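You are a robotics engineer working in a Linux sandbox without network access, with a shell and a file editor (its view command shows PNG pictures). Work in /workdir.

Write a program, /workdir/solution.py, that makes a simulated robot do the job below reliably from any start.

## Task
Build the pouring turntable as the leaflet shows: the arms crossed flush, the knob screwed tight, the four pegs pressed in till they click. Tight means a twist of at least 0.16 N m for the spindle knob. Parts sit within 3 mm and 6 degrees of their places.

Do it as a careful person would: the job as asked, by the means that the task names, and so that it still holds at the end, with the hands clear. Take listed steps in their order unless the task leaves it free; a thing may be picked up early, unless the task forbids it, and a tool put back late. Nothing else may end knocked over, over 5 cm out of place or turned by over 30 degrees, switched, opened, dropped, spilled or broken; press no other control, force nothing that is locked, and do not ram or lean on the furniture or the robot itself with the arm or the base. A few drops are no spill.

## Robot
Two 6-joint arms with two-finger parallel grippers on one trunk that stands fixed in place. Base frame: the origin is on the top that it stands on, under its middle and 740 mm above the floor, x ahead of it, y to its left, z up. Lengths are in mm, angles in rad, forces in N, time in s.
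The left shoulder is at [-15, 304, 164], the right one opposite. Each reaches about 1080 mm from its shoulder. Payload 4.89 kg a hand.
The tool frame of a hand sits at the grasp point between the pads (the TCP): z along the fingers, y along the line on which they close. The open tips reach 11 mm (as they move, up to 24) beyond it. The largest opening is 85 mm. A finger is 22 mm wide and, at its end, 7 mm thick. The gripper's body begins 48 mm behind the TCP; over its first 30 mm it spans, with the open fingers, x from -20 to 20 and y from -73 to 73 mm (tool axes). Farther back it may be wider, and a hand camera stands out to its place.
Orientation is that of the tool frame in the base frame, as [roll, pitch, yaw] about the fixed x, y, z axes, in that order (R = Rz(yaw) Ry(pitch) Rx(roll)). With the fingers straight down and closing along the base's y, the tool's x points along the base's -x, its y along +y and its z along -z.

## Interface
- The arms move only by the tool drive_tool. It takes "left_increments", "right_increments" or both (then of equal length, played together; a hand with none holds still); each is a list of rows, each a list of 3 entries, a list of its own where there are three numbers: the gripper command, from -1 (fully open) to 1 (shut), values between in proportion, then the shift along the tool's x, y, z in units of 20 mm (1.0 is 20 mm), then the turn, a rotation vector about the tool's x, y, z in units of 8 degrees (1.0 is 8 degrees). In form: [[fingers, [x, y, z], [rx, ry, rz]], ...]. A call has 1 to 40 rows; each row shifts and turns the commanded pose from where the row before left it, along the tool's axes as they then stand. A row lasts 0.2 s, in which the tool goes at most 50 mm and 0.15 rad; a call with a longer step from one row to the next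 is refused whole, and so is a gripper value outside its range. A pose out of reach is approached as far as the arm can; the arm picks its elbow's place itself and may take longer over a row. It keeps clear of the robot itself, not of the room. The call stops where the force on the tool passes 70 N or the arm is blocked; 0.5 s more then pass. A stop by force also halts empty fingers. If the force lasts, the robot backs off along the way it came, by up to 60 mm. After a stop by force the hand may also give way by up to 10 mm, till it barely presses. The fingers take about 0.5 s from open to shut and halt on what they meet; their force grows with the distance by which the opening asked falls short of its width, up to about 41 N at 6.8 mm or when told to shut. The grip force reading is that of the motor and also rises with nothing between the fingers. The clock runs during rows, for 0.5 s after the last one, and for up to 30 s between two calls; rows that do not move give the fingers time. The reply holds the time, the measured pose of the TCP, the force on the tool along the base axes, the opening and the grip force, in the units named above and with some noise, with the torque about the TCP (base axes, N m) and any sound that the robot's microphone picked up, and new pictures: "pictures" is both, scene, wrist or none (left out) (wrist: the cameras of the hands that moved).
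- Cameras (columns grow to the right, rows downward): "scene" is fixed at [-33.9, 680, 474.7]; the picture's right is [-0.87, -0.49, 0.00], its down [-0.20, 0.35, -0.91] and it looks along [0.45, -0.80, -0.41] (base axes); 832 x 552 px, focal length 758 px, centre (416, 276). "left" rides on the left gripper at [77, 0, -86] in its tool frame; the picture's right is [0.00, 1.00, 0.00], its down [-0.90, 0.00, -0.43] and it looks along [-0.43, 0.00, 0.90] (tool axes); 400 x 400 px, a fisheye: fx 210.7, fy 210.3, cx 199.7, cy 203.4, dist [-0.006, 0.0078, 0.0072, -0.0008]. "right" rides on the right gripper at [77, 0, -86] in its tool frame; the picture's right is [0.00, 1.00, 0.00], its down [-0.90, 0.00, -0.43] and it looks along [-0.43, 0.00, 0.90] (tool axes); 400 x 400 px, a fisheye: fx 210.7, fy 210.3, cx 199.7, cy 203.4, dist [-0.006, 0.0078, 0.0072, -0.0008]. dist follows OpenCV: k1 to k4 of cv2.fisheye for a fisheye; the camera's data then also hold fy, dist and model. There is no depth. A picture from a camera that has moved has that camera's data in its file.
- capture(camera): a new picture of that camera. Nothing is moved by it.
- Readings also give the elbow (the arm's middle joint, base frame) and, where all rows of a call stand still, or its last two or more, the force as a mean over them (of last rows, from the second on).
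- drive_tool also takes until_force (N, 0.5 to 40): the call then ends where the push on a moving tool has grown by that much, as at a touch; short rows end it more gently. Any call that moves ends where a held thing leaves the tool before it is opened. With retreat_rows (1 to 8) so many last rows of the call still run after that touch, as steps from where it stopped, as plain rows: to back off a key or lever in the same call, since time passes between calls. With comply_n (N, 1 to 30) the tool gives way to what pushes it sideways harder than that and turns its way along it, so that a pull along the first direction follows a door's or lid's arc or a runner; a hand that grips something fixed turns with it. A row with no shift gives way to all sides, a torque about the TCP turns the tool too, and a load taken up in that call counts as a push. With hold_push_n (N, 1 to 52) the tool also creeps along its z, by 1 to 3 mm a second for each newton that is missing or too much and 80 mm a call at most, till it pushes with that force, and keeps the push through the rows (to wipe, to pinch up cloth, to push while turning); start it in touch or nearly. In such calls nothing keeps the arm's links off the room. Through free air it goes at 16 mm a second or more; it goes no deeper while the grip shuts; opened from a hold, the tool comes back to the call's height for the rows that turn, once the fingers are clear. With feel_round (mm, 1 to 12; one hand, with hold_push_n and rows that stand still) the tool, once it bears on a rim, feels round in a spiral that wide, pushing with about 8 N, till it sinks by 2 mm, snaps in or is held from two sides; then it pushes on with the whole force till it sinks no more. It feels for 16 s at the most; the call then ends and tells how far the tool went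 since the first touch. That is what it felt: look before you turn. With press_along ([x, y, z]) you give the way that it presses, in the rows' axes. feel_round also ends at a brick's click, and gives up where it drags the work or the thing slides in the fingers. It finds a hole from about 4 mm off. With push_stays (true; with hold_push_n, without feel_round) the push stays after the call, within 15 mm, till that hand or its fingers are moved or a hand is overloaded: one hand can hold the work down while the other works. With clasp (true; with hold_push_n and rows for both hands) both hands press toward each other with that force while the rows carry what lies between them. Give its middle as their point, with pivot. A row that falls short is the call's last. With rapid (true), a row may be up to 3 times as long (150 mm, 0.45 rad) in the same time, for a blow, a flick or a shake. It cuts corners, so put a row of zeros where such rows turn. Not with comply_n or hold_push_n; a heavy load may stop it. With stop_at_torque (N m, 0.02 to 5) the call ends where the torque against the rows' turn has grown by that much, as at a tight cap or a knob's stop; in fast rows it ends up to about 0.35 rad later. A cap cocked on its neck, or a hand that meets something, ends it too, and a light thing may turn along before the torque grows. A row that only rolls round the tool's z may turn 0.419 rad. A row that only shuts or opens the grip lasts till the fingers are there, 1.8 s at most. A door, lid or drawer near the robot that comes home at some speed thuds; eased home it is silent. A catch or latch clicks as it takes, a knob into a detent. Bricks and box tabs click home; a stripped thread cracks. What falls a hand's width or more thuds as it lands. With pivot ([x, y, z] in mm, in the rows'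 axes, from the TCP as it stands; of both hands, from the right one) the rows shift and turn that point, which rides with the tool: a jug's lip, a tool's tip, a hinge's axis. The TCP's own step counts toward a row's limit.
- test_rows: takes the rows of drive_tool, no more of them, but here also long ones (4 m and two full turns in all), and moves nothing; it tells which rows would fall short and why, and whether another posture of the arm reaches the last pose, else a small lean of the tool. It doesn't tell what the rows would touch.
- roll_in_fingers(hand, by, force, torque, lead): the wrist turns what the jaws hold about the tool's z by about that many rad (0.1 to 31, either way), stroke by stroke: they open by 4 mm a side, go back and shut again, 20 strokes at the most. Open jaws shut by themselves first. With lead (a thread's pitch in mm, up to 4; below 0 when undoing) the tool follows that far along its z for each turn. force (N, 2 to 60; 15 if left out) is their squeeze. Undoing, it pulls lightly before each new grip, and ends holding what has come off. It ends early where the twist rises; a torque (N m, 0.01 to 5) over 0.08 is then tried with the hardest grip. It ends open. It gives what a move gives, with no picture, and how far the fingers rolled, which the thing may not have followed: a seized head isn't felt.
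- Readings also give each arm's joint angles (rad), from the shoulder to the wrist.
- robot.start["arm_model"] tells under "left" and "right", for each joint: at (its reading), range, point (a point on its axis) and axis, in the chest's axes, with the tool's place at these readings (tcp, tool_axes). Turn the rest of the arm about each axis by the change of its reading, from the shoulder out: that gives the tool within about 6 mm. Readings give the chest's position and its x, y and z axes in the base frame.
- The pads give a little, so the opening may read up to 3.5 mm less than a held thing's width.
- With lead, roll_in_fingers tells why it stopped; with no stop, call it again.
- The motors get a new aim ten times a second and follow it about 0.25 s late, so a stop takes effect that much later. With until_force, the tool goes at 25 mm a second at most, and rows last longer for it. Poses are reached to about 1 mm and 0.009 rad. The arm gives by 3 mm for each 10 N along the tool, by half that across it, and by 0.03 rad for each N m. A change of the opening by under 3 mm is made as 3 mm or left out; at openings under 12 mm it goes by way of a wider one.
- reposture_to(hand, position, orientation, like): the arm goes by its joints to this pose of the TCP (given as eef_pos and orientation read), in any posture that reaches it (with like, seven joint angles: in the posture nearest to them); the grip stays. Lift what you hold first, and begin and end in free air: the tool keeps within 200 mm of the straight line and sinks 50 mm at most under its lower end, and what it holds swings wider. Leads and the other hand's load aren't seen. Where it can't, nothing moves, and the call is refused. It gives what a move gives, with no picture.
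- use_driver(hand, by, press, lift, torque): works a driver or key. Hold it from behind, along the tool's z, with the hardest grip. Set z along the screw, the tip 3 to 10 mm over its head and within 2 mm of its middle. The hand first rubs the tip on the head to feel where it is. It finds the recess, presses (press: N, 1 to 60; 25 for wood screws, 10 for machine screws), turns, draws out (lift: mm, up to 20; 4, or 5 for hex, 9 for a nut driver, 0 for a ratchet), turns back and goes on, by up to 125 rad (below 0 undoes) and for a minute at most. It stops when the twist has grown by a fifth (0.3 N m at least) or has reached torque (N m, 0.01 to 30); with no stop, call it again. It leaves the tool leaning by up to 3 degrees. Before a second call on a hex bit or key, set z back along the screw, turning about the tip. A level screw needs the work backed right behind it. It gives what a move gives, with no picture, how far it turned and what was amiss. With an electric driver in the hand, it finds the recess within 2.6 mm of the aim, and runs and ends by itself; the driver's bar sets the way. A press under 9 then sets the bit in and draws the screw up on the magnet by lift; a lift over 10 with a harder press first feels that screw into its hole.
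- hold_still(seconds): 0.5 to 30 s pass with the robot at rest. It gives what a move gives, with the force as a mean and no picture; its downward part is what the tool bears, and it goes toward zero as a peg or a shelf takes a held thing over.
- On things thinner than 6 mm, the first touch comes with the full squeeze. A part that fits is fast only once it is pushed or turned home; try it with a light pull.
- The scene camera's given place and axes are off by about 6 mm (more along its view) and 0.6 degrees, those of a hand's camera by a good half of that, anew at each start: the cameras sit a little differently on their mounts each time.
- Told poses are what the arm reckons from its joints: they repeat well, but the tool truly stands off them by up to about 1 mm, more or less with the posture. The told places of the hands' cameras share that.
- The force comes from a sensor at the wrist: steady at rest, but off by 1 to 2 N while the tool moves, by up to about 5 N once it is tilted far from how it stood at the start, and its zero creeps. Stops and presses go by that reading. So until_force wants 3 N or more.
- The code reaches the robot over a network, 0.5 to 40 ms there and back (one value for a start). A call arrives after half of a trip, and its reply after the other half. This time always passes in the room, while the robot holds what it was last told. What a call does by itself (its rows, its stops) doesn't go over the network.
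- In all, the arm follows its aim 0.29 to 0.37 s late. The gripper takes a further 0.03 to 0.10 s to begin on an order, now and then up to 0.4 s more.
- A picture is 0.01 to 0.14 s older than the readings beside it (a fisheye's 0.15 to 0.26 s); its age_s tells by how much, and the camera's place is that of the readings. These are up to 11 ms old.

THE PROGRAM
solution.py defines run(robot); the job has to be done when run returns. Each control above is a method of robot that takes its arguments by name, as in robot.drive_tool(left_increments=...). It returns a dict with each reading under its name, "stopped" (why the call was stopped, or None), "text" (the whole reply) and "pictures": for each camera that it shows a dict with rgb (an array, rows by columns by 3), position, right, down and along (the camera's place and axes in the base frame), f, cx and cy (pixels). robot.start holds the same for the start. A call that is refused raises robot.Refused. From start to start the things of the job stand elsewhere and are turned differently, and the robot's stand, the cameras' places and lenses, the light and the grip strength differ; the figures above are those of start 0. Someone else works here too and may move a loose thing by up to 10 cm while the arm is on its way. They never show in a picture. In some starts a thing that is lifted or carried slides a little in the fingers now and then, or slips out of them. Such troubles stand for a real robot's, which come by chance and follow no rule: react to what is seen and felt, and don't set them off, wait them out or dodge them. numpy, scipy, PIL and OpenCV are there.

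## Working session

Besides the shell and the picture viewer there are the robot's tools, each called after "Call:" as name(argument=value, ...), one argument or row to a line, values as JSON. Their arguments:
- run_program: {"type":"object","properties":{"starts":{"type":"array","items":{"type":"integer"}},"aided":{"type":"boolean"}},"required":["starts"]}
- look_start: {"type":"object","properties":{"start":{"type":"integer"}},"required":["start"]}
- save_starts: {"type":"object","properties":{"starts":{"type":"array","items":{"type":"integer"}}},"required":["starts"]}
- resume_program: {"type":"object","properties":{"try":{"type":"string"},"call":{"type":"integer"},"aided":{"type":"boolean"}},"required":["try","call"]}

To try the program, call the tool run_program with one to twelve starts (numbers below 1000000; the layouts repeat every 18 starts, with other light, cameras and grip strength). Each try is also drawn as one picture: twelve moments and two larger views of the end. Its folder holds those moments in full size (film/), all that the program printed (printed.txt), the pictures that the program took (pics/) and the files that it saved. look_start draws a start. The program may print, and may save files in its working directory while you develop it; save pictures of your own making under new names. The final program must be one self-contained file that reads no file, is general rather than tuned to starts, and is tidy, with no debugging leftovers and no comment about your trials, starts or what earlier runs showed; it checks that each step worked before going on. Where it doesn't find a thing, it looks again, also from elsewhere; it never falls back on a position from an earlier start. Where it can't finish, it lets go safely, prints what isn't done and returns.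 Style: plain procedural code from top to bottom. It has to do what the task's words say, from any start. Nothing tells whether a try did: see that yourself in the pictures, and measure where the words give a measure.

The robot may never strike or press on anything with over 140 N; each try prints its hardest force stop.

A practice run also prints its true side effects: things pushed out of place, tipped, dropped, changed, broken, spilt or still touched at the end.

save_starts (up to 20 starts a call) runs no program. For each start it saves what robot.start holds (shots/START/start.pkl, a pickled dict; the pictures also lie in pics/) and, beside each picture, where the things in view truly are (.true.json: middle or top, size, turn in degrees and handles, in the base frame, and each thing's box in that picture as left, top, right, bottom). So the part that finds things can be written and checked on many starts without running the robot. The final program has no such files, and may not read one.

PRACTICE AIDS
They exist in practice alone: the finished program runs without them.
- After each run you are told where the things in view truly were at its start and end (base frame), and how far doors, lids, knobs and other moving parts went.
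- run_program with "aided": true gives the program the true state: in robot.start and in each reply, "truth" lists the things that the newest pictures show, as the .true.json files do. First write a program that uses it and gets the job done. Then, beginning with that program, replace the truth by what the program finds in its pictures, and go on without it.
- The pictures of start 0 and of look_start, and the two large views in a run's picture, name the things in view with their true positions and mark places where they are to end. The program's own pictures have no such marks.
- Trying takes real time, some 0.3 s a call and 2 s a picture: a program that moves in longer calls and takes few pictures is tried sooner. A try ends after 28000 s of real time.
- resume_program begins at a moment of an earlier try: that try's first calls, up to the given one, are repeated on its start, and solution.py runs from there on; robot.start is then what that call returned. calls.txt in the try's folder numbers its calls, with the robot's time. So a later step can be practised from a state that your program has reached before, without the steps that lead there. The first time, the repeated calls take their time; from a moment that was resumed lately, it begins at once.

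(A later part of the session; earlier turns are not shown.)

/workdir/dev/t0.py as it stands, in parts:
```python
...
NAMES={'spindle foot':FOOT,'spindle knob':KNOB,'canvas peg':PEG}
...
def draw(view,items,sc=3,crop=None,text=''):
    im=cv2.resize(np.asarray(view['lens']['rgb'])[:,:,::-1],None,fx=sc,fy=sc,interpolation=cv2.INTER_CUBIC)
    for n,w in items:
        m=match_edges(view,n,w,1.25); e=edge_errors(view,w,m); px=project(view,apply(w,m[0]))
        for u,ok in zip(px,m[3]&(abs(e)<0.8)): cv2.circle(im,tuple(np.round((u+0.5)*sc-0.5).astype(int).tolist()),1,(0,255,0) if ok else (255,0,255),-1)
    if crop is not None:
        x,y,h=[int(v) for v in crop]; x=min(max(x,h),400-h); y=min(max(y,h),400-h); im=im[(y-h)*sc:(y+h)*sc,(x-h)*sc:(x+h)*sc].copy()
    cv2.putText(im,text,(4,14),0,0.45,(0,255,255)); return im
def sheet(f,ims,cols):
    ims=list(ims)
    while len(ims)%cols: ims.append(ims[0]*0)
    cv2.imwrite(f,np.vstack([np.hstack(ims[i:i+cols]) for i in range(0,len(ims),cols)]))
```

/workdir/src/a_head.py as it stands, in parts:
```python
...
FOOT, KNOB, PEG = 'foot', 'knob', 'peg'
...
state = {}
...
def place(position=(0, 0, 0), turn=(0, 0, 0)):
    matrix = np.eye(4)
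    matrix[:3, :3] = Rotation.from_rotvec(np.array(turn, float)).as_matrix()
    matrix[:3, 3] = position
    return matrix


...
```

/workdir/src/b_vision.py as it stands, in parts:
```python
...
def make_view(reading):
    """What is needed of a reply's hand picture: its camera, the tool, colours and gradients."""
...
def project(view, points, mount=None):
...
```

```bash
cd /workdir; cut -c1-230 runs/013_start18/log.txt | sed -n '/>> pick_up \[black/,$p' | head -120
```

```text
>> pick_up [black arm]
  >> find_part [black arm]
    #64 drive [15, 'wrist'] t134 [319.2, 269.3, 199.4] y-0.2 F[0.1, -0.6, 0.2] gap71.9
    == spot_parts [view, black arm, 4] -> [<322.1,260.7,12.0 h-5.4 t0.0>]
    == spot_parts [view, teal arm, 4] -> [<315.9,191.2,12.0 h-5.4 t0.0>]
    == spot_parts [view, nylon collar, 4] -> []
    == spot_parts [view, knob, 4] -> []
    == spot_parts [view, peg, 7] -> []
  << find_part  -> <322.1,260.7,12.0 h-5.4 t0.0>
    #65 test_rows every row is in reach
  == choose_yaw [black arm, <322.1,260.7,12.0 h-5.4 t0.0>, []] -> -0.09
  #66 drive [7, 'wrist'] t138 [353.9, 258.6, 75.4] y-4.9 F[0.3, 0.1, 0.5] gap49.9
     fit black arm [<322.2,260.4,12.0 h-5.3 t0.0>, 0.89]
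  #67 drive [1] t139 [353.8, 257.5, 64.9] y-5.4 F[0.1, 0.0, 0.4] gap49.9
  #68 drive [4, 8] t141 [354.6, 257.0, 29.9] y-5.4 F[-0.3, 0.0, 0.5] gap49.9
  #69 drive [2, 'wrist'] t142 [354.7, 257.0, 30.0] y-5.4 F[-0.1, 0.4, 0.2] gap49.9
       truth black arm [323.0, 261.0, 12.0] yaw 175.0 tilt 0 in tool [31.9  0.9 18. ]
     fit black arm [<322.2,260.6,12.0 h-5.3 t0.0>, 0.72]
  #70 drive [3] t143 [354.8, 257.5, 30.2] y-5.4 F[0.5, -0.2, 1.5] gap26.1
  #71 drive [2, 'wrist'] t144 [354.8, 257.5, 30.2] y-5.4 F[0.2, 0.4, 0.4] gap26.1
       truth black arm [323.0, 261.0, 12.0] yaw 174.0 tilt 1 in tool [32.   0.6 18.1]
     fit black arm [<322.1,259.7,12.0 h-5.6 t0.0>, 0.67]
  #72 drive [3] t145 [354.6, 257.7, 49.7] y-5.4 F[-0.1, 0.0, -1.2] gap26.1
<< pick_up  -> <32.8,-0.8,18.1 h-179.8 t179.8>
>> thread_on [black arm, <32.8,-0.8,18.1 h-179.8 t179.8>, 0]
  >> hover_over_spindle [black arm, <32.8,-0.8,18.1 h-179.8 t179.8>, 0]
    #73 drive [15, 'wrist'] t149 [364.0, -23.6, 148.5] y0.0 F[-0.1, -0.3, -0.6] gap26.1
         truth black arm [331.0, -23.0, 131.0] yaw 180.0 tilt 0 in tool [33.   0.6 17.6]
         fit black arm [<331.2,-24.0,130.4 h-0.2 t0.5>, 0.60]
    == see_held [black arm, view, <32.8,-0.8,18.1 h-179.8 t179.8>] -> <32.8,-0.5,18.1 h-179.8 t179.8>
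    == see_foot [view] -> True
    #74 drive [3, 'wrist'] t150 [363.6, -22.2, 127.8] y0.0 F[0.1, 0.1, -0.4] gap26.1
         truth black arm [331.0, -22.0, 110.0] yaw 180.0 tilt 1 in tool [32.7  0.4 17.6]
         fit black arm [<330.9,-22.9,109.5 h-0.2 t0.3>, 0.51]
    == see_held [black arm, view, <32.8,-0.5,18.1 h-179.8 t179.8>] -> <32.8,-0.5,18.1 h-179.8 t179.8>
  << hover_over_spindle  -> [<32.8,-0.5,18.1 h-179.8 t179.8>, -0.00]
    #75 drive [9, 4] t153 [364.0, -22.9, 87.9] y0.0 F[0.6, 0.3, 0.8] gap26.1 stopped in row 9 (left hand): the force on the tool changed by as much as was asked; the commanded pose now lies on the row's line, as far along as the t
  == lower [black arm, <32.8,-0.5,18.1 h-179.8 t179.8>, -0.00, 66] -> 69.67
  #76 drive [3] t154 [363.9, -23.0, 87.9] y-0.1 F[0.2, 0.4, 0.7] gap42.3
  #77 drive [4] t156 [363.7, -22.6, 149.9] y-0.1 F[0.2, 0.5, -0.4] gap42.3
<< thread_on  -> True
>> pick_up [teal arm]
  >> find_part [teal arm]
  << find_part  -> <315.9,191.2,12.0 h-5.4 t0.0>
    #78 test_rows every row is in reach
  == choose_yaw [teal arm, <315.9,191.2,12.0 h-5.4 t0.0>, []] -> -0.09
  #79 drive [12, 'wrist'] t159 [347.8, 187.2, 75.0] y-5.5 F[0.3, 0.4, 0.5] gap50.5
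     fit teal arm [<315.6,190.9,12.0 h-5.3 t0.0>, 0.97]
  #80 drive [1] t160 [347.4, 188.1, 64.5] y-5.4 F[0.5, 0.4, 0.4] gap50.5
  #81 drive [4, 8] t162 [347.1, 188.3, 30.1] y-5.4 F[0.1, 0.3, 0.3] gap50.5
  #82 drive [2, 'wrist'] t163 [347.1, 188.3, 30.3] y-5.4 F[0.3, 0.1, 0.8] gap50.5
       truth teal arm [316.0, 192.0, 12.0] yaw 175.0 tilt 0 in tool [31.3  0.8 18.4]
     fit teal arm [<315.5,190.7,12.0 h-5.1 t0.0>, 0.88]
  #83 drive [3] t164 [347.1, 188.4, 30.4] y-5.4 F[1.0, 0.0, 0.7] gap26.1
  #84 drive [2, 'wrist'] t165 [347.1, 188.3, 30.4] y-5.4 F[-0.5, 0.2, 0.5] gap26.1
       truth teal arm [316.0, 191.0, 12.0] yaw 175.0 tilt 0 in tool [31.2 -0.2 18.4]
     fit teal arm [<315.2,190.2,12.0 h-5.7 t0.0>, 0.84]
  #85 drive [3] t167 [347.3, 188.3, 50.3] y-5.4 F[0.1, 0.1, -1.1] gap26.1
<< pick_up  -> <32.0,-1.1,18.4 h-179.7 t179.9>
>> thread_on [teal arm, <32.0,-1.1,18.4 h-179.7 t179.9>, -1.57]
  >> hover_over_spindle [teal arm, <32.0,-1.1,18.4 h-179.7 t179.9>, -1.57]
    #86 drive [17, 'wrist'] t171 [333.5, -55.7, 149.2] y-89.8 F[0.1, 0.2, -1.1] gap26.1
         truth teal arm [333.0, -24.0, 131.0] yaw 90.0 tilt 0 in tool [31.7 -0.3 18.3]
         fit teal arm [<333.0,-24.5,130.9 h-89.9 t0.2>, 0.84]
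    == see_held [teal arm, view, <32.0,-1.1,18.4 h-179.7 t179.9>] -> <31.2,-0.3,18.4 h-179.9 t179.9>
    == see_foot [view] -> True
    == see_arm [black arm, view, -0.00] -> [<330.9,-23.2,69.8 h0.1 t0.2>, 0.83]
    #87 drive [3, 'wrist'] t172 [330.6, -54.7, 128.4] y-89.8 F[0.2, 0.8, -0.9] gap26.1
         truth teal arm [331.0, -23.0, 110.0] yaw 90.0 tilt 0 in tool [31.7  0.4 18.4]
         fit teal arm [<330.0,-23.4,110.0 h-89.9 t0.3>, 0.96]
    == see_held [teal arm, view, <31.2,-0.3,18.4 h-179.9 t179.9>] -> <31.3,-0.5,18.4 h-179.9 t179.9>
  << hover_over_spindle  -> [<31.3,-0.5,18.4 h-179.9 t179.9>, -1.57]
    #88 drive [9, 4] t174 [331.5, -55.0, 106.5] y-89.8 F[0.0, 0.3, -1.0] gap26.1 stopped in row 7 (left hand): the force on the tool changed by as much as was asked; the commanded pose now lies on the row's line, as far along as t
  == lower [teal arm, <31.3,-0.5,18.4 h-179.9 t179.9>, -1.57, 66] -> 88.03
  #89 drive [6] t176 [331.3, -54.7, 145.7] y-89.8 F[-0.4, 0.4, -1.4] gap26.1
  >> hover_over_spindle [teal arm, <31.3,-0.5,18.4 h-179.9 t179.9>, -1.57]
    #90 drive [3, 'wrist'] t177 [332.1, -55.0, 149.4] y-89.8 F[0.2, 0.3, -1.6] gap26.1
         truth teal arm [332.0, -23.0, 131.0] yaw 90.0 tilt 0 in tool [32.   0.1 18.4]
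         fit teal arm [<331.7,-24.2,131.0 h-89.9 t0.2>, 0.91]
    == see_held [teal arm, view, <31.3,-0.5,18.4 h-179.9 t179.9>] -> <30.8,-0.3,18.4 h-180.0 t179.9>
    == see_foot [view] -> True
    == see_arm [black arm, view, 0.00] -> [<331.0,-23.4,69.8 h0.1 t0.2>, 0.84]
    #91 drive [3, 'wrist'] t179 [331.2, -53.7, 129.1] y-89.8 F[-0.1, 0.0, -0.4] gap26.1
         truth teal arm [331.0, -22.0, 111.0] yaw 90.0 tilt 0 in tool [31.8 -0.2 18. ]
         fit teal arm [<331.2,-22.5,110.6 h-89.9 t0.4>, 0.96]
    == see_held [teal arm, view, <30.8,-0.3,18.4 h-180.0 t179.9>] -> <31.2,0.0,18.4 h-179.9 t179.9>
  << hover_over_spindle  -> [<31.2,0.0,18.4 h-179.9 t179.9>, -1.57]
    #92 drive [9, 4] t181 [331.3, -54.5, 105.6] y-90.3 F[-0.2, 0.5, -1.8] gap26.1 stopped in row 7 (left hand): the force on the tool changed by as much as was asked; the commanded pose now lies on the row's line, as far along as 
  == lower [teal arm, <31.2,0.0,18.4 h-179.9 t179.9>, -1.57, 66] -> 87.29
  #93 drive [7] t183 [330.9, -54.5, 146.2] y-90.3 F[0.2, 0.0, -1.4] gap26.1
  >> hover_over_spindle [teal arm, <31.2,0.0,18.4 h-179.9 t179.9>, -1.57]
    #94 drive [3, 'wrist'] t184 [330.8, -54.7, 149.9] y-89.8 F[0.5, 0.6, -1.3] gap26.1
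         truth teal arm [331.0, -23.0, 132.0] yaw 90.0 tilt 1 in tool [31.6  0.3 18. ]
         fit teal arm [<330.3,-23.6,131.6 h-89.9 t0.2>, 0.86]
    == see_held [teal arm, view, <31.2,0.0,18.4 h-179.9 t179.9>] -> <31.0,-0.3,18.4 h-179.9 t179.9>
    == see_foot [view] -> True
    == see_arm [black arm, view, 0.00] -> [<330.9,-23.2,69.6 h0.1 t0.3>, 0.79]
    #95 drive [3, 'wrist'] t186 [331.2, -54.7, 128.4] y-89.8 F[0.1, 0.0, -0.5] gap26.1
         truth teal arm [331.0, -23.0, 110.0] yaw 90.0 tilt 0 in tool [31.8 -0.2 18.2]
         fit teal arm [<331.0,-23.4,109.8 h-89.9 t0.5>, 0.95]
    == see_held [teal arm, view, <31.0,-0.3,18.4 h-179.9 t179.9>] -> <31.4,-0.2,18.4 h-179.9 t179.9>
  << hover_over_spindle  -> [<31.4,-0.2,18.4 h-179.9 t179.9>, -1.57]
    #96 drive [9, 4] t188 [331.4, -54.6, 105.6] y-89.8 F[-0.1, 0.5, -1.7] gap26.1 stopped in row 7 (left hand): the force on the tool changed by as much as was asked; the commanded pose now lies on the row's line, as far along as 
  == lower [teal arm, <31.4,-0.2,18.4 h-179.9 t179.9>, -1.57, 66] -> 87.04
  #97 drive [7] t190 [331.4, -54.6, 147.0] y-89.8 F[0.3, 0.0, -1.6] gap26.1
  >> hover_over_spindle [teal arm, <31.4,-0.2,18.4 h-179.9 t179.9>, -1.57]
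    #98 drive [3, 'wrist'] t191 [331.8, -54.8, 149.3] y-90.3 F[0.2, 0.6, -1.8] gap26.1
         truth teal arm [332.0, -23.0, 131.0] yaw 90.0 tilt 0 in tool [31.7  0.1 18.4]
         fit teal arm [<331.5,-23.7,131.0 h-90.3 t0.2>, 0.85]
    == see_held [teal arm, view, <31.4,-0.2,18.4 h-179.9 t179.9>] -> <31.0,-0.4,18.4 h-179.9 t179.9>
    == see_foot [view] -> True
    == see_arm [black arm, view, 0.00] -> [<331.0,-23.3,69.7 h0.1 t0.2>, 0.83]
    #99 drive [3, 'wrist'] t192 [330.5, -54.3, 128.5] y-89.8 F[0.0, 0.1, -0.6] gap26.1
         truth teal arm [330.0, -23.0, 110.0] yaw 90.0 tilt 0 in tool [31.3 -0.4 18.6]
         fit teal arm [<330.1,-23.1,110.2 h-89.8 t0.1>, 0.93]
    == see_held [teal arm, view, <31.0,-0.4,18.4 h-179.9 t179.9>] -> <31.2,-0.2,18.4 h-180.0 t179.9>
  << hover_over_spindle  -> [<31.2,-0.2,18.4 h-180.0 t179.9>, -1.57]
    #100 drive [9, 4] t194 [331.8, -54.8, 105.5] y-89.8 F[0.0, -0.2, -0.1] gap26.1 stopped in row 7 (left hand): the force on the tool changed by as much as was asked; the commanded pose now lies on the row's line, as far along as
  == lower [teal arm, <31.2,-0.2,18.4 h-180.0 t179.9>, -1.57, 66] -> 87.04
  #101 drive [7] t196 [331.5, -54.5, 146.6] y-89.8 F[0.1, 0.0, -1.8] gap26.1
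```

```bash
cd /workdir; sed -i 's/ stopped in row \([0-9]*\) (left hand): the force on the tool changed.*/ STOP\1/' runs/013_start*/log.txt; grep -h -E "lower|went since|see_arm" runs/013_start{18,22,28}/log.txt | cut -c1-170 | head -70; cut -c1-200 runs/013_start22/log.txt | sed -n '/>> screw_knob/,$p' | grep -v -E "spot_parts|find_part|test_rows" | head -150
```

```text
  == lower [ball bearing, <-0.3,-0.3,20.1 h90.0 t179.9>, -0.00, 36] -> 93.60
  #35 drive [3, 7, 4] t86 [331.0, -24.8, 59.3] y-90.7 F[0.4, 0.9, 1.0] gap29.6 the left tool went since the first touch: [-0.5, -1.8, -0.6] stopped in row 3 (left hand): 
  == lower [hub disc, <-0.1,0.1,15.0 h44.7 t179.9>, 0.79, 50] -> 96.30
  #60 drive [3, 7, 4] t126 [331.4, -22.8, 69.5] y-90.0 F[0.5, 0.4, 1.4] gap56.0 the left tool went since the first touch: [-0.1, 0.4, -41.7] stopped in row 3 (left hand):
  == lower [black arm, <32.8,-0.5,18.1 h-179.8 t179.8>, -0.00, 66] -> 69.67
    == see_arm [black arm, view, -0.00] -> [<330.9,-23.2,69.8 h0.1 t0.2>, 0.83]
  == lower [teal arm, <31.3,-0.5,18.4 h-179.9 t179.9>, -1.57, 66] -> 88.03
    == see_arm [black arm, view, 0.00] -> [<331.0,-23.4,69.8 h0.1 t0.2>, 0.84]
  == lower [teal arm, <31.2,0.0,18.4 h-179.9 t179.9>, -1.57, 66] -> 87.29
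    == see_arm [black arm, view, 0.00] -> [<330.9,-23.2,69.6 h0.1 t0.3>, 0.79]
  == lower [teal arm, <31.4,-0.2,18.4 h-179.9 t179.9>, -1.57, 66] -> 87.04
    == see_arm [black arm, view, 0.00] -> [<331.0,-23.3,69.7 h0.1 t0.2>, 0.83]
  == lower [teal arm, <31.2,-0.2,18.4 h-180.0 t179.9>, -1.57, 66] -> 87.04
    == see_arm [black arm, view, 0.00] -> [<330.9,-23.4,69.7 h0.0 t0.2>, 0.84]
  == lower [teal arm, <30.9,-0.2,18.4 h-179.9 t179.9>, -1.57, 66] -> 86.50
  == lower [ball bearing, <0.2,0.4,20.1 h90.1 t179.9>, -0.00, 36] -> 92.90
  #25 drive [3, 7, 4] t75 [230.1, 65.2, 59.8] y-90.4 F[-1.0, -0.9, 0.0] gap32.0 the left tool went since the first touch: [0.0, 1.2, -0.3] stopped in row 3 (left hand): i
  == lower [hub disc, <0.7,0.2,14.2 h59.8 t179.7>, 0.53, 50] -> 95.70
  #40 drive [3, 7, 4] t104 [230.3, 64.6, 68.5] y-89.8 F[-0.4, -0.5, 1.2] gap54.7 the left tool went since the first touch: [0.0, 0.9, -41.4] stopped in row 3 (left hand):
  == lower [black arm, <32.2,-0.8,18.5 h-180.0 t179.6>, -0.00, 66] -> 69.96
    == see_arm [black arm, view, -0.00] -> [<230.5,64.5,69.6 h0.0 t0.2>, 0.82]
  == lower [teal arm, <31.5,-0.1,17.9 h179.9 t179.8>, -1.57, 66] -> 87.87
    == see_arm [black arm, view, 0.00] -> [<230.7,64.4,69.7 h0.1 t0.2>, 0.82]
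  == lower [teal arm, <31.4,-0.2,17.9 h180.0 t179.8>, -1.57, 66] -> 69.84
  == lower [nylon collar, <-0.5,0.1,21.0 h90.0 t179.9>, -0.00, 79] -> 82.30
  == lower [knob, <0.6,-0.6,22.6 h-4.3 t179.6>, 1.62, 101] -> 109.31
  == see_arm [black arm, view, 3.14] -> [<230.3,65.7,70.0 h179.8 t0.3>, 0.61]
  == see_arm [teal arm, view, 1.57] -> [<230.1,64.4,69.8 h89.7 t0.3>, 0.66]
  == see_arm [black arm, view, -0.01] -> [<229.9,64.3,69.7 h0.6 t0.6>, 0.74]
  == see_arm [teal arm, view, -1.56] -> [<229.2,65.2,69.8 h-88.8 t0.4>, 0.60]
  == lower [ball bearing, <1.0,0.3,20.0 h89.8 t179.7>, 0.00, 36] -> 93.40
  #25 drive [3, 7, 4] t70 [366.3, 12.9, 59.6] y-90.2 F[1.5, -0.9, 0.2] gap29.7 the left tool went since the first touch: [-0.8, 1.1, -0.3] stopped in row 3 (left hand): i
  == lower [hub disc, <0.1,0.4,14.9 h60.0 t179.6>, 0.52, 50] -> 53.80
  == lower [black arm, <31.8,-0.1,17.7 h179.9 t179.7>, 0.00, 66] -> 96.44
  #54 drive [3, 7, 4] t139 [399.5, 15.9, 87.5] y3.5 F[-2.1, -9.5, 10.5] gap26.0 the left tool went since the first touch: [0.2, 3.5, -0.3]
    == see_arm [black arm, view, 0.07] -> [<367.1,13.1,69.7 h3.8 t0.1>, 0.85]
  == lower [teal arm, <32.3,0.5,18.1 h-179.7 t179.7>, -1.50, 66] -> 87.30
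    == see_arm [black arm, view, 0.07] -> [<367.1,13.1,69.4 h3.5 t0.1>, 0.86]
  == lower [teal arm, <31.6,0.4,18.1 h-179.7 t179.7>, -1.51, 66] -> 78.03
    == see_arm [black arm, view, 0.06] -> [<366.9,12.9,69.7 h3.8 t0.1>, 0.85]
  == lower [teal arm, <32.4,0.6,18.1 h-179.7 t179.7>, -1.50, 66] -> 87.77
    == see_arm [black arm, view, 0.07] -> [<367.1,13.1,69.7 h3.8 t0.1>, 0.85]
  == lower [teal arm, <32.2,0.6,18.1 h-179.8 t179.7>, -1.50, 66] -> 77.83
    == see_arm [black arm, view, 0.07] -> [<366.9,12.9,69.7 h3.8 t0.1>, 0.83]
  == lower [teal arm, <32.2,0.3,18.1 h-179.8 t179.7>, -1.51, 66] -> 87.80
>> screw_knob [<0.7,0.2,22.6 h42.2 t179.6>]
  >> hover_over_spindle [knob, <0.7,0.2,22.6 h42.2 t179.6>, -0.79]
    #96 drive [15, 'wrist'] t203 [230.7, 63.2, 158.8] y-44.9 F[-0.1, -0.4, 0.1] gap37.2
         truth knob [231.0, 63.0, 136.0] yaw 140.0 tilt 0 in tool [-0.3 -0.1 22.8]
         fit knob [<230.2,62.9,136.2 h96.5 t0.1>, 0.87]
    == see_held [knob, view, <0.7,0.2,22.6 h42.2 t179.6>] -> <0.2,-0.8,22.6 h38.7 t179.6>
    == see_foot [view] -> True
    #97 drive [3, 'wrist'] t204 [231.3, 64.5, 137.0] y-48.5 F[-0.2, -0.3, 0.2] gap37.2
         truth knob [231.0, 64.0, 114.0] yaw 136.0 tilt 0 in tool [-0.1 -0.5 23. ]
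         fit knob [<230.4,64.4,114.4 h135.8 t0.4>, 0.87]
    == see_held [knob, view, <0.2,-0.8,22.6 h38.7 t179.6>] -> <0.6,-0.6,22.6 h-4.3 t179.6>
  << hover_over_spindle  -> [<0.6,-0.6,22.6 h-4.3 t179.6>, 1.62]
    #98 drive [6, 4] t206 [230.2, 64.3, 131.9] y-64.2 F[-0.2, 0.1, 0.5] gap37.2 STOP5
  == lower [knob, <0.6,-0.6,22.6 h-4.3 t179.6>, 1.62, 101] -> 109.31
  #99 roll_ ['left', 12, 1.25, 0.22] t260 [229.5, 65.1, 130.0] y-31.5 F[-0.1, 0.4, -0.3] gap54.7 fingers rolled: 12.008 strokes: 6
  #100 roll_ ['left', 12, 1.25, 0.22] t305 [230.2, 65.9, 129.3] y-178.1 F[-0.5, -0.2, 0.1] gap54.4 fingers rolled: 12.008 strokes: 5
  #101 roll_ ['left', 12, 1.25, 0.22] t358 [229.1, 65.9, 127.5] y-144.8 F[0.0, -0.3, 0.1] gap54.4 fingers rolled: 12.008 strokes: 5
  #102 roll_ ['left', 12, 1.25, 0.22] t383 [228.9, 65.9, 128.4] y-71.4 F[0.0, -0.5, 0.1] gap54.4 fingers rolled: 1.292 strokes: 3 stopped: the twist at the wrist rose to the torque asked for
  #103 drive [3] t384 [228.9, 65.9, 128.4] y-71.4 F[-0.2, -0.7, 0.0] gap54.4
  #104 drive [2] t385 [229.2, 65.8, 149.7] y-71.4 F[-0.1, -0.7, -0.5] gap54.4
<< screw_knob  -> True
>> pick_up [peg]
  == choose_yaw [peg, <363.5,-212.5,24.0 h0.0 t0.0>, []] -> -1.57
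  #106 drive [13, 'wrist'] t389 [364.1, -211.7, 91.9] y-89.7 F[-0.1, -0.3, 0.4] gap36.4
       truth peg [363.0, -212.0, 24.0] yaw 94.0 tilt 0 in tool [-0.4 -1.1 67.9]
     fit peg [<363.6,-212.8,24.0 h0.0 t0.0>, 1.00]
  #107 drive [1] t390 [363.6, -213.0, 82.0] y-90.2 F[-0.1, -0.8, 0.3] gap36.4
  #108 drive [4, 8] t392 [363.7, -213.1, 47.0] y-90.2 F[-0.3, -0.2, 0.7] gap36.4
  #109 drive [2, 'wrist'] t393 [363.7, -213.1, 47.2] y-90.2 F[-0.4, -0.3, 0.5] gap36.4
       truth peg [360.0, -162.0, 24.0] yaw 94.0 tilt 0 in tool [51.1 -3.9 23.3]
       truth peg [363.0, -212.0, 24.0] yaw 94.0 tilt 0 in tool [ 1.1 -0.7 23.2]
       truth peg [367.0, -262.0, 24.0] yaw 94.0 tilt 0 in tool [-48.9   3.5  23.1]
     fit peg [<363.5,-212.4,24.0 h0.0 t0.0>, 0.98]
  #110 drive [3] t394 [363.6, -213.2, 47.2] y-89.9 F[0.2, 0.0, 0.0] gap17.7
  #111 drive [2, 'wrist'] t396 [363.6, -213.2, 47.2] y-89.9 F[0.2, -0.4, 0.1] gap17.7
       truth peg [360.0, -162.0, 24.0] yaw 94.0 tilt 0 in tool [51.2 -3.4 23.2]
       truth peg [363.0, -212.0, 24.0] yaw 94.0 tilt 0 in tool [ 1.2 -0.5 23.2]
       truth peg [367.0, -262.0, 24.0] yaw 94.0 tilt 0 in tool [-48.8   3.4  23.2]
     fit peg [<363.6,-212.4,24.0 h0.0 t0.0>, 0.92]
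  #112 drive [3] t397 [363.4, -212.9, 66.6] y-89.9 F[-0.2, -0.6, -0.8] gap17.7
<< pick_up  -> <0.8,0.1,23.2 h90.1 t179.8>
>> set_peg [<0.8,0.1,23.2 h90.1 t179.8>, 2]
  #113 drive [18, 'wrist'] t401 [118.0, 64.2, 141.7] y179.9 F[0.0, -0.9, 0.1] gap17.7
       truth peg [119.0, 64.0, 119.0] yaw 4.0 tilt 0 in tool [ 1.   0.2 22.7]
       fit peg [<119.8,63.7,118.5 h179.9 t0.2>, 0.78]
  == see_held [peg, view, <0.8,0.1,23.2 h180.0 t179.8>] -> <1.8,0.6,23.2 h180.0 t179.8>
  == see_foot [view] -> True
  == see_arm [black arm, view, 3.14] -> [<230.3,65.7,70.0 h179.8 t0.3>, 0.61]
  >> enter_hole [<118.3,66.1,78.0 h179.8 t0.0>, <1.8,0.6,23.2 h180.0 t179.8>]
    #114 drive [5] t403 [124.3, 66.5, 123.9] y179.8 F[-0.7, -0.6, -0.4] gap17.7
    #115 drive [4] t405 [124.4, 67.1, 112.6] y179.8 F[0.7, -0.8, -0.3] gap17.7
    #116 drive [3] t406 [124.7, 67.0, 110.8] y179.8 F[0.3, -0.6, 0.9] gap17.7
    #117 drive [3] t407 [125.2, 67.5, 111.0] y179.8 F[-2.3, -0.6, 1.1] gap17.7
    #118 drive [3] t409 [125.3, 67.3, 110.7] y179.8 F[-4.1, -0.5, 1.4] gap17.7
    #119 drive [3] t410 [125.7, 67.0, 110.7] y179.8 F[-6.8, -0.4, 1.0] gap17.7
    #120 drive [8] t412 [113.8, 66.7, 109.3] y179.7 F[-5.2, -0.4, 3.3] gap17.7
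    #121 drive [5, 4] t414 [113.5, 67.3, 106.7] y179.7 F[-1.3, -0.8, 1.5] gap17.7 STOP4
    #122 drive [2] t415 [113.7, 67.6, 107.0] y179.7 F[-3.2, -0.7, 1.4] gap17.7
  << enter_hole  -> True
  >> press_home []
    #123 drive [3] t416 [113.8, 67.3, 105.8] y179.7 F[-4.6, -0.5, 3.4] gap17.7
    #124 drive [3] t418 [113.5, 67.2, 104.8] y179.7 F[-5.2, -0.6, 5.6] gap17.7
    #125 drive [3] t419 [113.7, 66.8, 103.4] y179.7 F[-5.0, -0.5, 8.0] gap17.7
    #126 drive [3] t420 [114.0, 66.2, 102.2] y179.7 F[-5.1, -0.1, 9.9] gap17.7
    #127 drive [3] t422 [113.8, 65.9, 100.9] y179.8 F[-4.7, 0.0, 12.3] gap17.7
    #128 drive [3] t423 [114.2, 66.7, 98.0] y179.7 F[-4.0, -0.5, 8.9] gap17.7 heard: snap
  << press_home  -> True
  #129 drive [7] t425 [114.2, 66.9, 110.5] y179.8 F[0.0, -0.4, -1.8] gap17.7
  #130 drive [3] t426 [114.3, 66.9, 111.0] y179.7 F[-0.5, -0.4, -0.5] gap34.3
  #131 drive [2] t428 [114.1, 67.2, 149.9] y179.8 F[-0.1, -0.2, -0.5] gap34.3
<< set_peg  -> True
>> pick_up [peg]
  == choose_yaw [peg, <367.6,-262.4,24.0 h0.0 t0.0>, []] -> -1.57
  #133 drive [17, 'wrist'] t432 [367.6, -262.6, 92.8] y-90.0 F[-0.4, -0.7, 0.0] gap34.3
       truth peg [367.0, -262.0, 24.0] yaw 94.0 tilt 0 in tool [ 0.7 -1.  68.8]
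     fit peg [<367.6,-262.4,24.0 h0.0 t0.0>, 1.00]
  #134 drive [1] t433 [367.5, -262.6, 82.0] y-90.0 F[-0.5, -0.3, 0.0] gap34.3
  #135 drive [4, 8] t435 [367.5, -262.5, 47.0] y-90.1 F[-0.3, -0.8, 0.2] gap34.3
  #136 drive [2, 'wrist'] t436 [367.5, -262.5, 47.3] y-90.0 F[0.0, -0.8, 0.2] gap34.3
       truth peg [367.0, -262.0, 24.0] yaw 94.0 tilt 0 in tool [ 0.5 -0.6 23.3]
       truth peg [371.0, -312.0, 24.0] yaw 94.0 tilt 0 in tool [-49.5   3.4  23.4]
     fit peg [<367.3,-262.5,24.0 h0.0 t0.0>, 1.00]
  #137 drive [3] t438 [367.5, -262.5, 47.2] y-90.0 F[-0.1, -0.7, 0.1] gap17.7
  #138 drive [2, 'wrist'] t439 [367.5, -262.5, 47.2] y-90.1 F[-0.2, -0.7, 0.2] gap17.7
       truth peg [368.0, -262.0, 24.0] yaw 95.0 tilt 0 in tool [ 0.5  0.4 23.2]
       truth peg [371.0, -312.0, 24.0] yaw 94.0 tilt 0 in tool [-49.5   3.5  23.2]
     fit peg [<368.0,-262.6,24.0 h0.0 t0.0>, 0.89]
  #139 drive [3] t440 [367.5, -262.6, 66.7] y-90.1 F[-0.2, -0.4, -0.4] gap17.7
<< pick_up  -> <-0.1,0.4,23.2 h89.9 t179.7>
>> set_peg [<-0.1,0.4,23.2 h89.9 t179.7>, 1]
  #140 drive [29, 'wrist'] t446 [231.0, 177.2, 144.2] y89.9 F[0.4, -0.5, -0.1] gap17.7
       truth peg [231.0, 177.0, 121.0] yaw -85.0 tilt 0 in tool [ 0.3 -0.3 23.2]
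       fit peg [<231.1,175.1,121.0 h89.9 t0.5>, 0.91]
  == see_held [peg, view, <-0.1,0.4,23.2 h-180.0 t179.7>] -> <2.2,-0.4,23.2 h-180.0 t179.7>
  == see_foot [view] -> True
  == see_arm [teal arm, view, 1.57] -> [<230.1,64.4,69.8 h89.7 t0.3>, 0.66]
  >> enter_hole [<230.7,176.5,78.0 h89.7 t0.0>, <2.2,-0.4,23.2 h-180.0 t179.7>]
    #141 drive [5] t448 [230.8, 171.1, 122.7] y89.7 F[-0.1, -0.3, 0.0] gap17.7
    #142 drive [4] t450 [230.6, 171.8, 113.2] y89.7 F[0.1, -0.1, 0.8] gap17.7
    #143 drive [3] t451 [230.1, 169.9, 111.7] y89.6 F[-0.1, -3.0, 1.4] gap17.7
    #144 drive [3] t453 [230.1, 169.6, 111.9] y89.6 F[0.0, -1.5, 0.8] gap17.7
    #145 drive [3] t454 [230.1, 169.6, 111.9] y89.6 F[0.2, -1.3, 0.8] gap17.7
    #146 drive [3] t455 [230.5, 168.9, 111.9] y89.6 F[0.1, 1.4, 1.1] gap17.7
    #147 drive [3] t457 [230.2, 168.7, 111.5] y89.6 F[0.1, 4.1, 1.8] gap17.7
    #148 drive [8] t459 [231.0, 180.6, 110.1] y89.6 F[-0.2, 1.9, 1.5] gap17.7
    #149 drive [5, 4] t460 [231.5, 180.3, 107.8] y89.6 F[0.1, -0.7, 1.4] gap17.7 STOP5
    #150 drive [2] t462 [230.6, 180.5, 108.0] y89.6 F[0.0, 1.0, 0.9] gap17.7
  << enter_hole  -> True
  >> press_home []
    #151 drive [3] t463 [231.0, 180.6, 106.6] y89.6 F[-0.2, 0.8, 3.4] gap17.7
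    #152 drive [3] t464 [230.7, 180.4, 105.2] y89.6 F[-0.7, 1.2, 5.8] gap17.7
    #153 drive [3] t466 [230.7, 180.4, 103.8] y89.6 F[-0.2, 2.3, 7.9] gap17.7
    #154 drive [3] t467 [231.1, 180.6, 102.7] y89.6 F[-0.4, 1.3, 9.1] gap17.7
    #155 drive [3] t468 [231.0, 180.2, 101.1] y89.6 F[0.4, 2.6, 12.2] gap17.7
    #156 drive [3] t470 [230.6, 180.1, 98.2] y89.6 F[0.1, 2.1, 9.3] gap17.7 heard: snap
  << press_home  -> True
  #157 drive [7] t472 [230.6, 180.3, 111.0] y89.6 F[-0.3, -0.9, -1.4] gap17.7
  #158 drive [3] t473 [230.5, 180.2, 111.9] y89.6 F[0.1, -0.3, -0.2] gap34.3
  #159 drive [2] t474 [230.3, 181.1, 149.6] y89.6 F[-0.1, -1.0, -0.8] gap34.3
<< set_peg  -> True
>> pick_up [peg]
  == choose_yaw [peg, <371.6,-312.4,24.0 h0.0 t0.0>, []] -> -1.57
  #161 drive [28, 'wrist'] t481 [372.9, -312.6, 92.7] y-89.8 F[-0.3, -0.3, 0.4] gap34.3
       truth peg [371.0, -312.0, 24.0] yaw 94.0 tilt 0 in tool [ 0.7 -1.9 68.7]
     fit peg [<371.0,-312.6,24.0 h0.0 t0.0>, 1.00]
  #162 drive [1] t482 [370.3, -312.9, 82.5] y-90.2 F[0.1, -0.6, 0.0] gap34.3
  #163 drive [4, 8] t484 [371.2, -312.4, 46.7] y-89.8 F[0.1, -0.6, 0.3] gap34.3
  #164 drive [2, 'wrist'] t485 [371.2, -312.4, 46.6] y-89.8 F[0.3, -0.5, 0.3] gap34.3
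       truth peg [371.0, -312.0, 24.0] yaw 94.0 tilt 0 in tool [ 0.4 -0.2 22.6]
     fit peg [<370.9,-312.0,24.0 h0.0 t0.0>, 0.95]
  #165 drive [3] t486 [371.2, -312.4, 46.5] y-89.8 F[0.1, -0.3, 0.7] gap17.7
  #166 drive [2, 'wrist'] t488 [371.2, -312.4, 46.5] y-89.8 F[0.1, -0.6, 0.5] gap17.7
       truth peg [371.0, -312.0, 24.0] yaw 95.0 tilt 0 in tool [ 0.4 -0.2 22.5]
     fit peg [<371.4,-312.2,24.0 h0.0 t0.0>, 0.93]
  #167 drive [3] t489 [370.8, -312.1, 66.2] y-89.8 F[-0.3, -0.2, -0.7] gap17.7
<< pick_up  -> <0.3,0.3,22.5 h90.2 t179.9>
>> set_peg [<0.3,0.3,22.5 h90.2 t179.9>, 0]
  #168 drive [18, 'wrist'] t493 [343.6, 63.4, 143.4] y-0.6 F[-0.3, -0.3, 0.4] gap17.7
       truth peg [343.0, 63.0, 121.0] yaw -176.0 tilt 0 in tool [ 0.6 -0.5 22.4]
       fit peg [<342.9,62.4,120.9 h-0.6 t0.5>, 0.85]
  == see_held [peg, view, <0.3,0.3,22.5 h180.0 t179.9>] -> <0.6,-1.1,22.5 h180.0 t179.9>
  == see_foot [view] -> True
  == see_arm [black arm, view, -0.01] -> [<229.9,64.3,69.7 h0.6 t0.6>, 0.74]
  >> enter_hole [<342.0,65.5,78.0 h0.6 t0.0>, <0.6,-1.1,22.5 h180.0 t179.9>]
    #169 drive [5] t495 [335.9, 66.3, 122.9] y0.6 F[0.1, 0.0, 0.6] gap17.7
    #170 drive [4] t497 [335.1, 66.5, 111.6] y0.7 F[0.4, -0.7, 1.9] gap17.7
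    #171 drive [3] t498 [333.5, 67.2, 110.1] y0.6 F[-0.7, -0.5, 2.6] gap17.7
    #172 drive [3] t499 [333.4, 67.2, 110.4] y0.6 F[0.5, 0.0, 2.3] gap17.7
    #173 drive [3] t501 [333.0, 66.9, 109.9] y0.6 F[2.6, 0.1, 2.4] gap17.7
    #174 drive [3] t502 [332.7, 66.6, 110.2] y0.6 F[3.8, -0.1, 2.0] gap17.7
```

View /workdir/runs/013_start22/film.png

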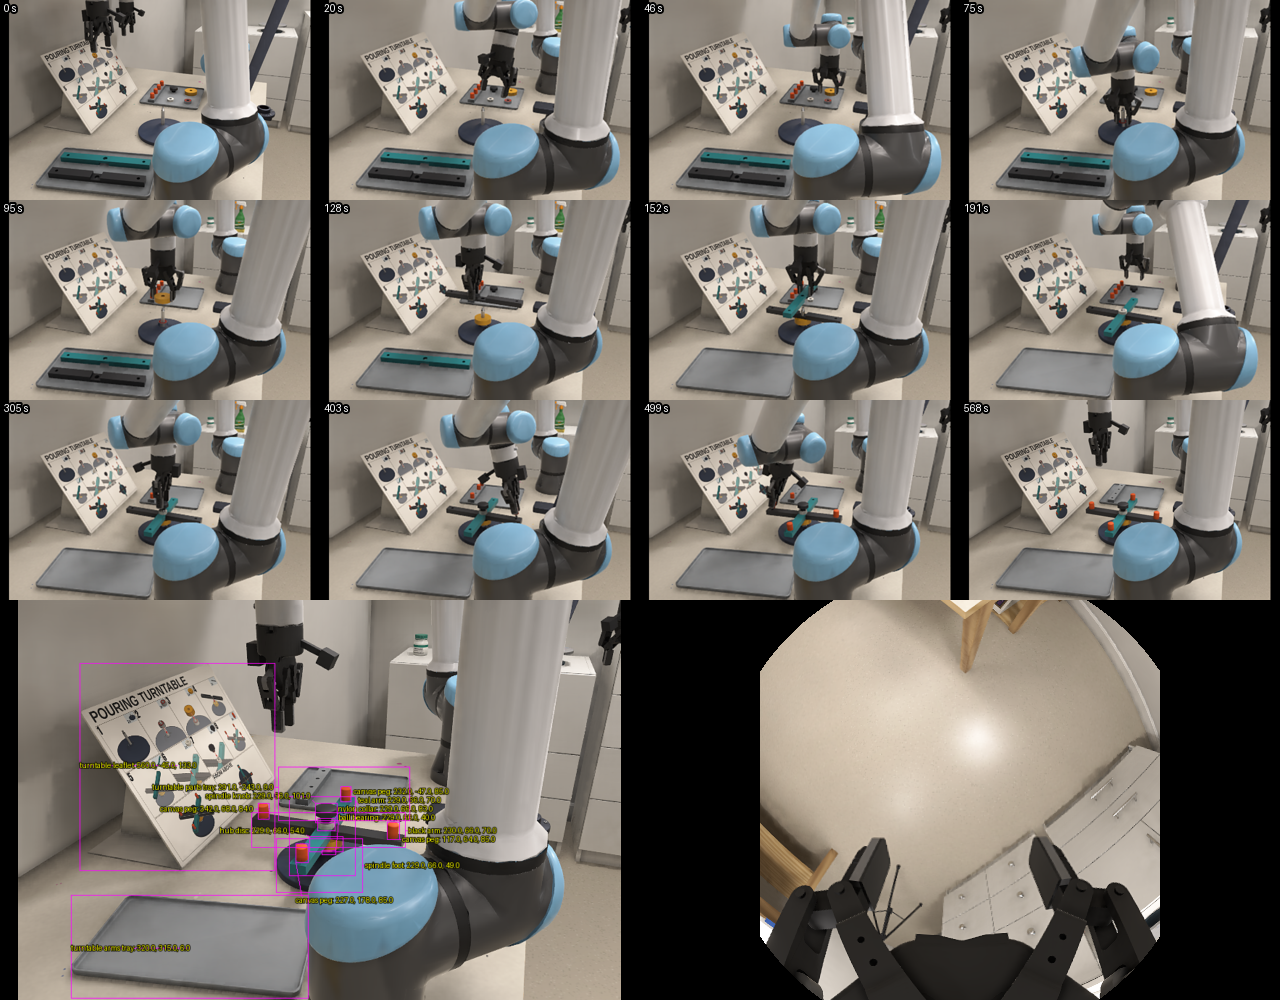

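```bash
cd /workdir; cat >> dev/t0.py <<'E'
def load(run):
    C=pickle.load(open(f'/workdir/runs/{run}/calls.pkl','rb')); return {c['call']:c for c in C}
def VC(c):
    state['white']=c['white']; state['mount']=c['mount']
    p=dict(c['pic']); p['rgb']=cv2.imdecode(c['png'],1)
    return make_view({**c,'pictures':{'left':p}})
def TR(c,name): return [t for t in c.get('truth',[]) if NAMES.get(t['name'],t['name'])==name]
E
cat > /tmp/a.py <<'E'
exec(open('/workdir/dev/t0.py').read())
for run in ('013_start18','013_start22','013_start28'):
    C=load(run)
    for k,c in C.items():
        if 'feel_round' in c['opts']: print(run,k,[l for l in c['text'].split('\n') if 'touch' in l or 'stopped' in l])
C=load('013_start22'); ims=[]
for k,h in ((111,(0.8,0.1,23.2)),(113,(1.8,.6,23.2)),(138,(-.1,.4,23.2)),(140,(2.2,-.4,23.2)),(166,(.3,.3,22.5)),(168,(.6,-1.1,22.5))):
    v=VC(C[k]); w=v['tool']@place(h,(0,np.pi,0)); px=project(v,w[:3,3])
    ims.append(draw(v,[(PEG,w)],sc=5,crop=(px[0],px[1],45),text=str(k)))
sheet('/tmp/a.png',ims,3)
E
python3 /tmp/a.py
```

```text
013_start18 35 ['the left tool went since the first touch: [-0.5, -1.8, -0.6]', 'stopped in row 3 (left hand): it sank and bears again, or is held from two sides; the commanded pose is now the measured one']
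013_start18 60 ['the left tool went since the first touch: [-0.1, 0.4, -41.7]', 'stopped in row 3 (left hand): it sank and bears again, or is held from two sides; the commanded pose is now the measured one']
013_start22 25 ['the left tool went since the first touch: [0.0, 1.2, -0.3]', 'stopped in row 3 (left hand): it sank and bears again, or is held from two sides; the commanded pose is now the measured one']
013_start22 40 ['the left tool went since the first touch: [0.0, 0.9, -41.4]', 'stopped in row 3 (left hand): it sank and bears again, or is held from two sides; the commanded pose is now the measured one']
013_start28 25 ['the left tool went since the first touch: [-0.8, 1.1, -0.3]', 'stopped in row 3 (left hand): it sank and bears again, or is held from two sides; the commanded pose is now the measured one']
013_start28 54 ['the left tool went since the first touch: [0.2, 3.5, -0.3]']
```

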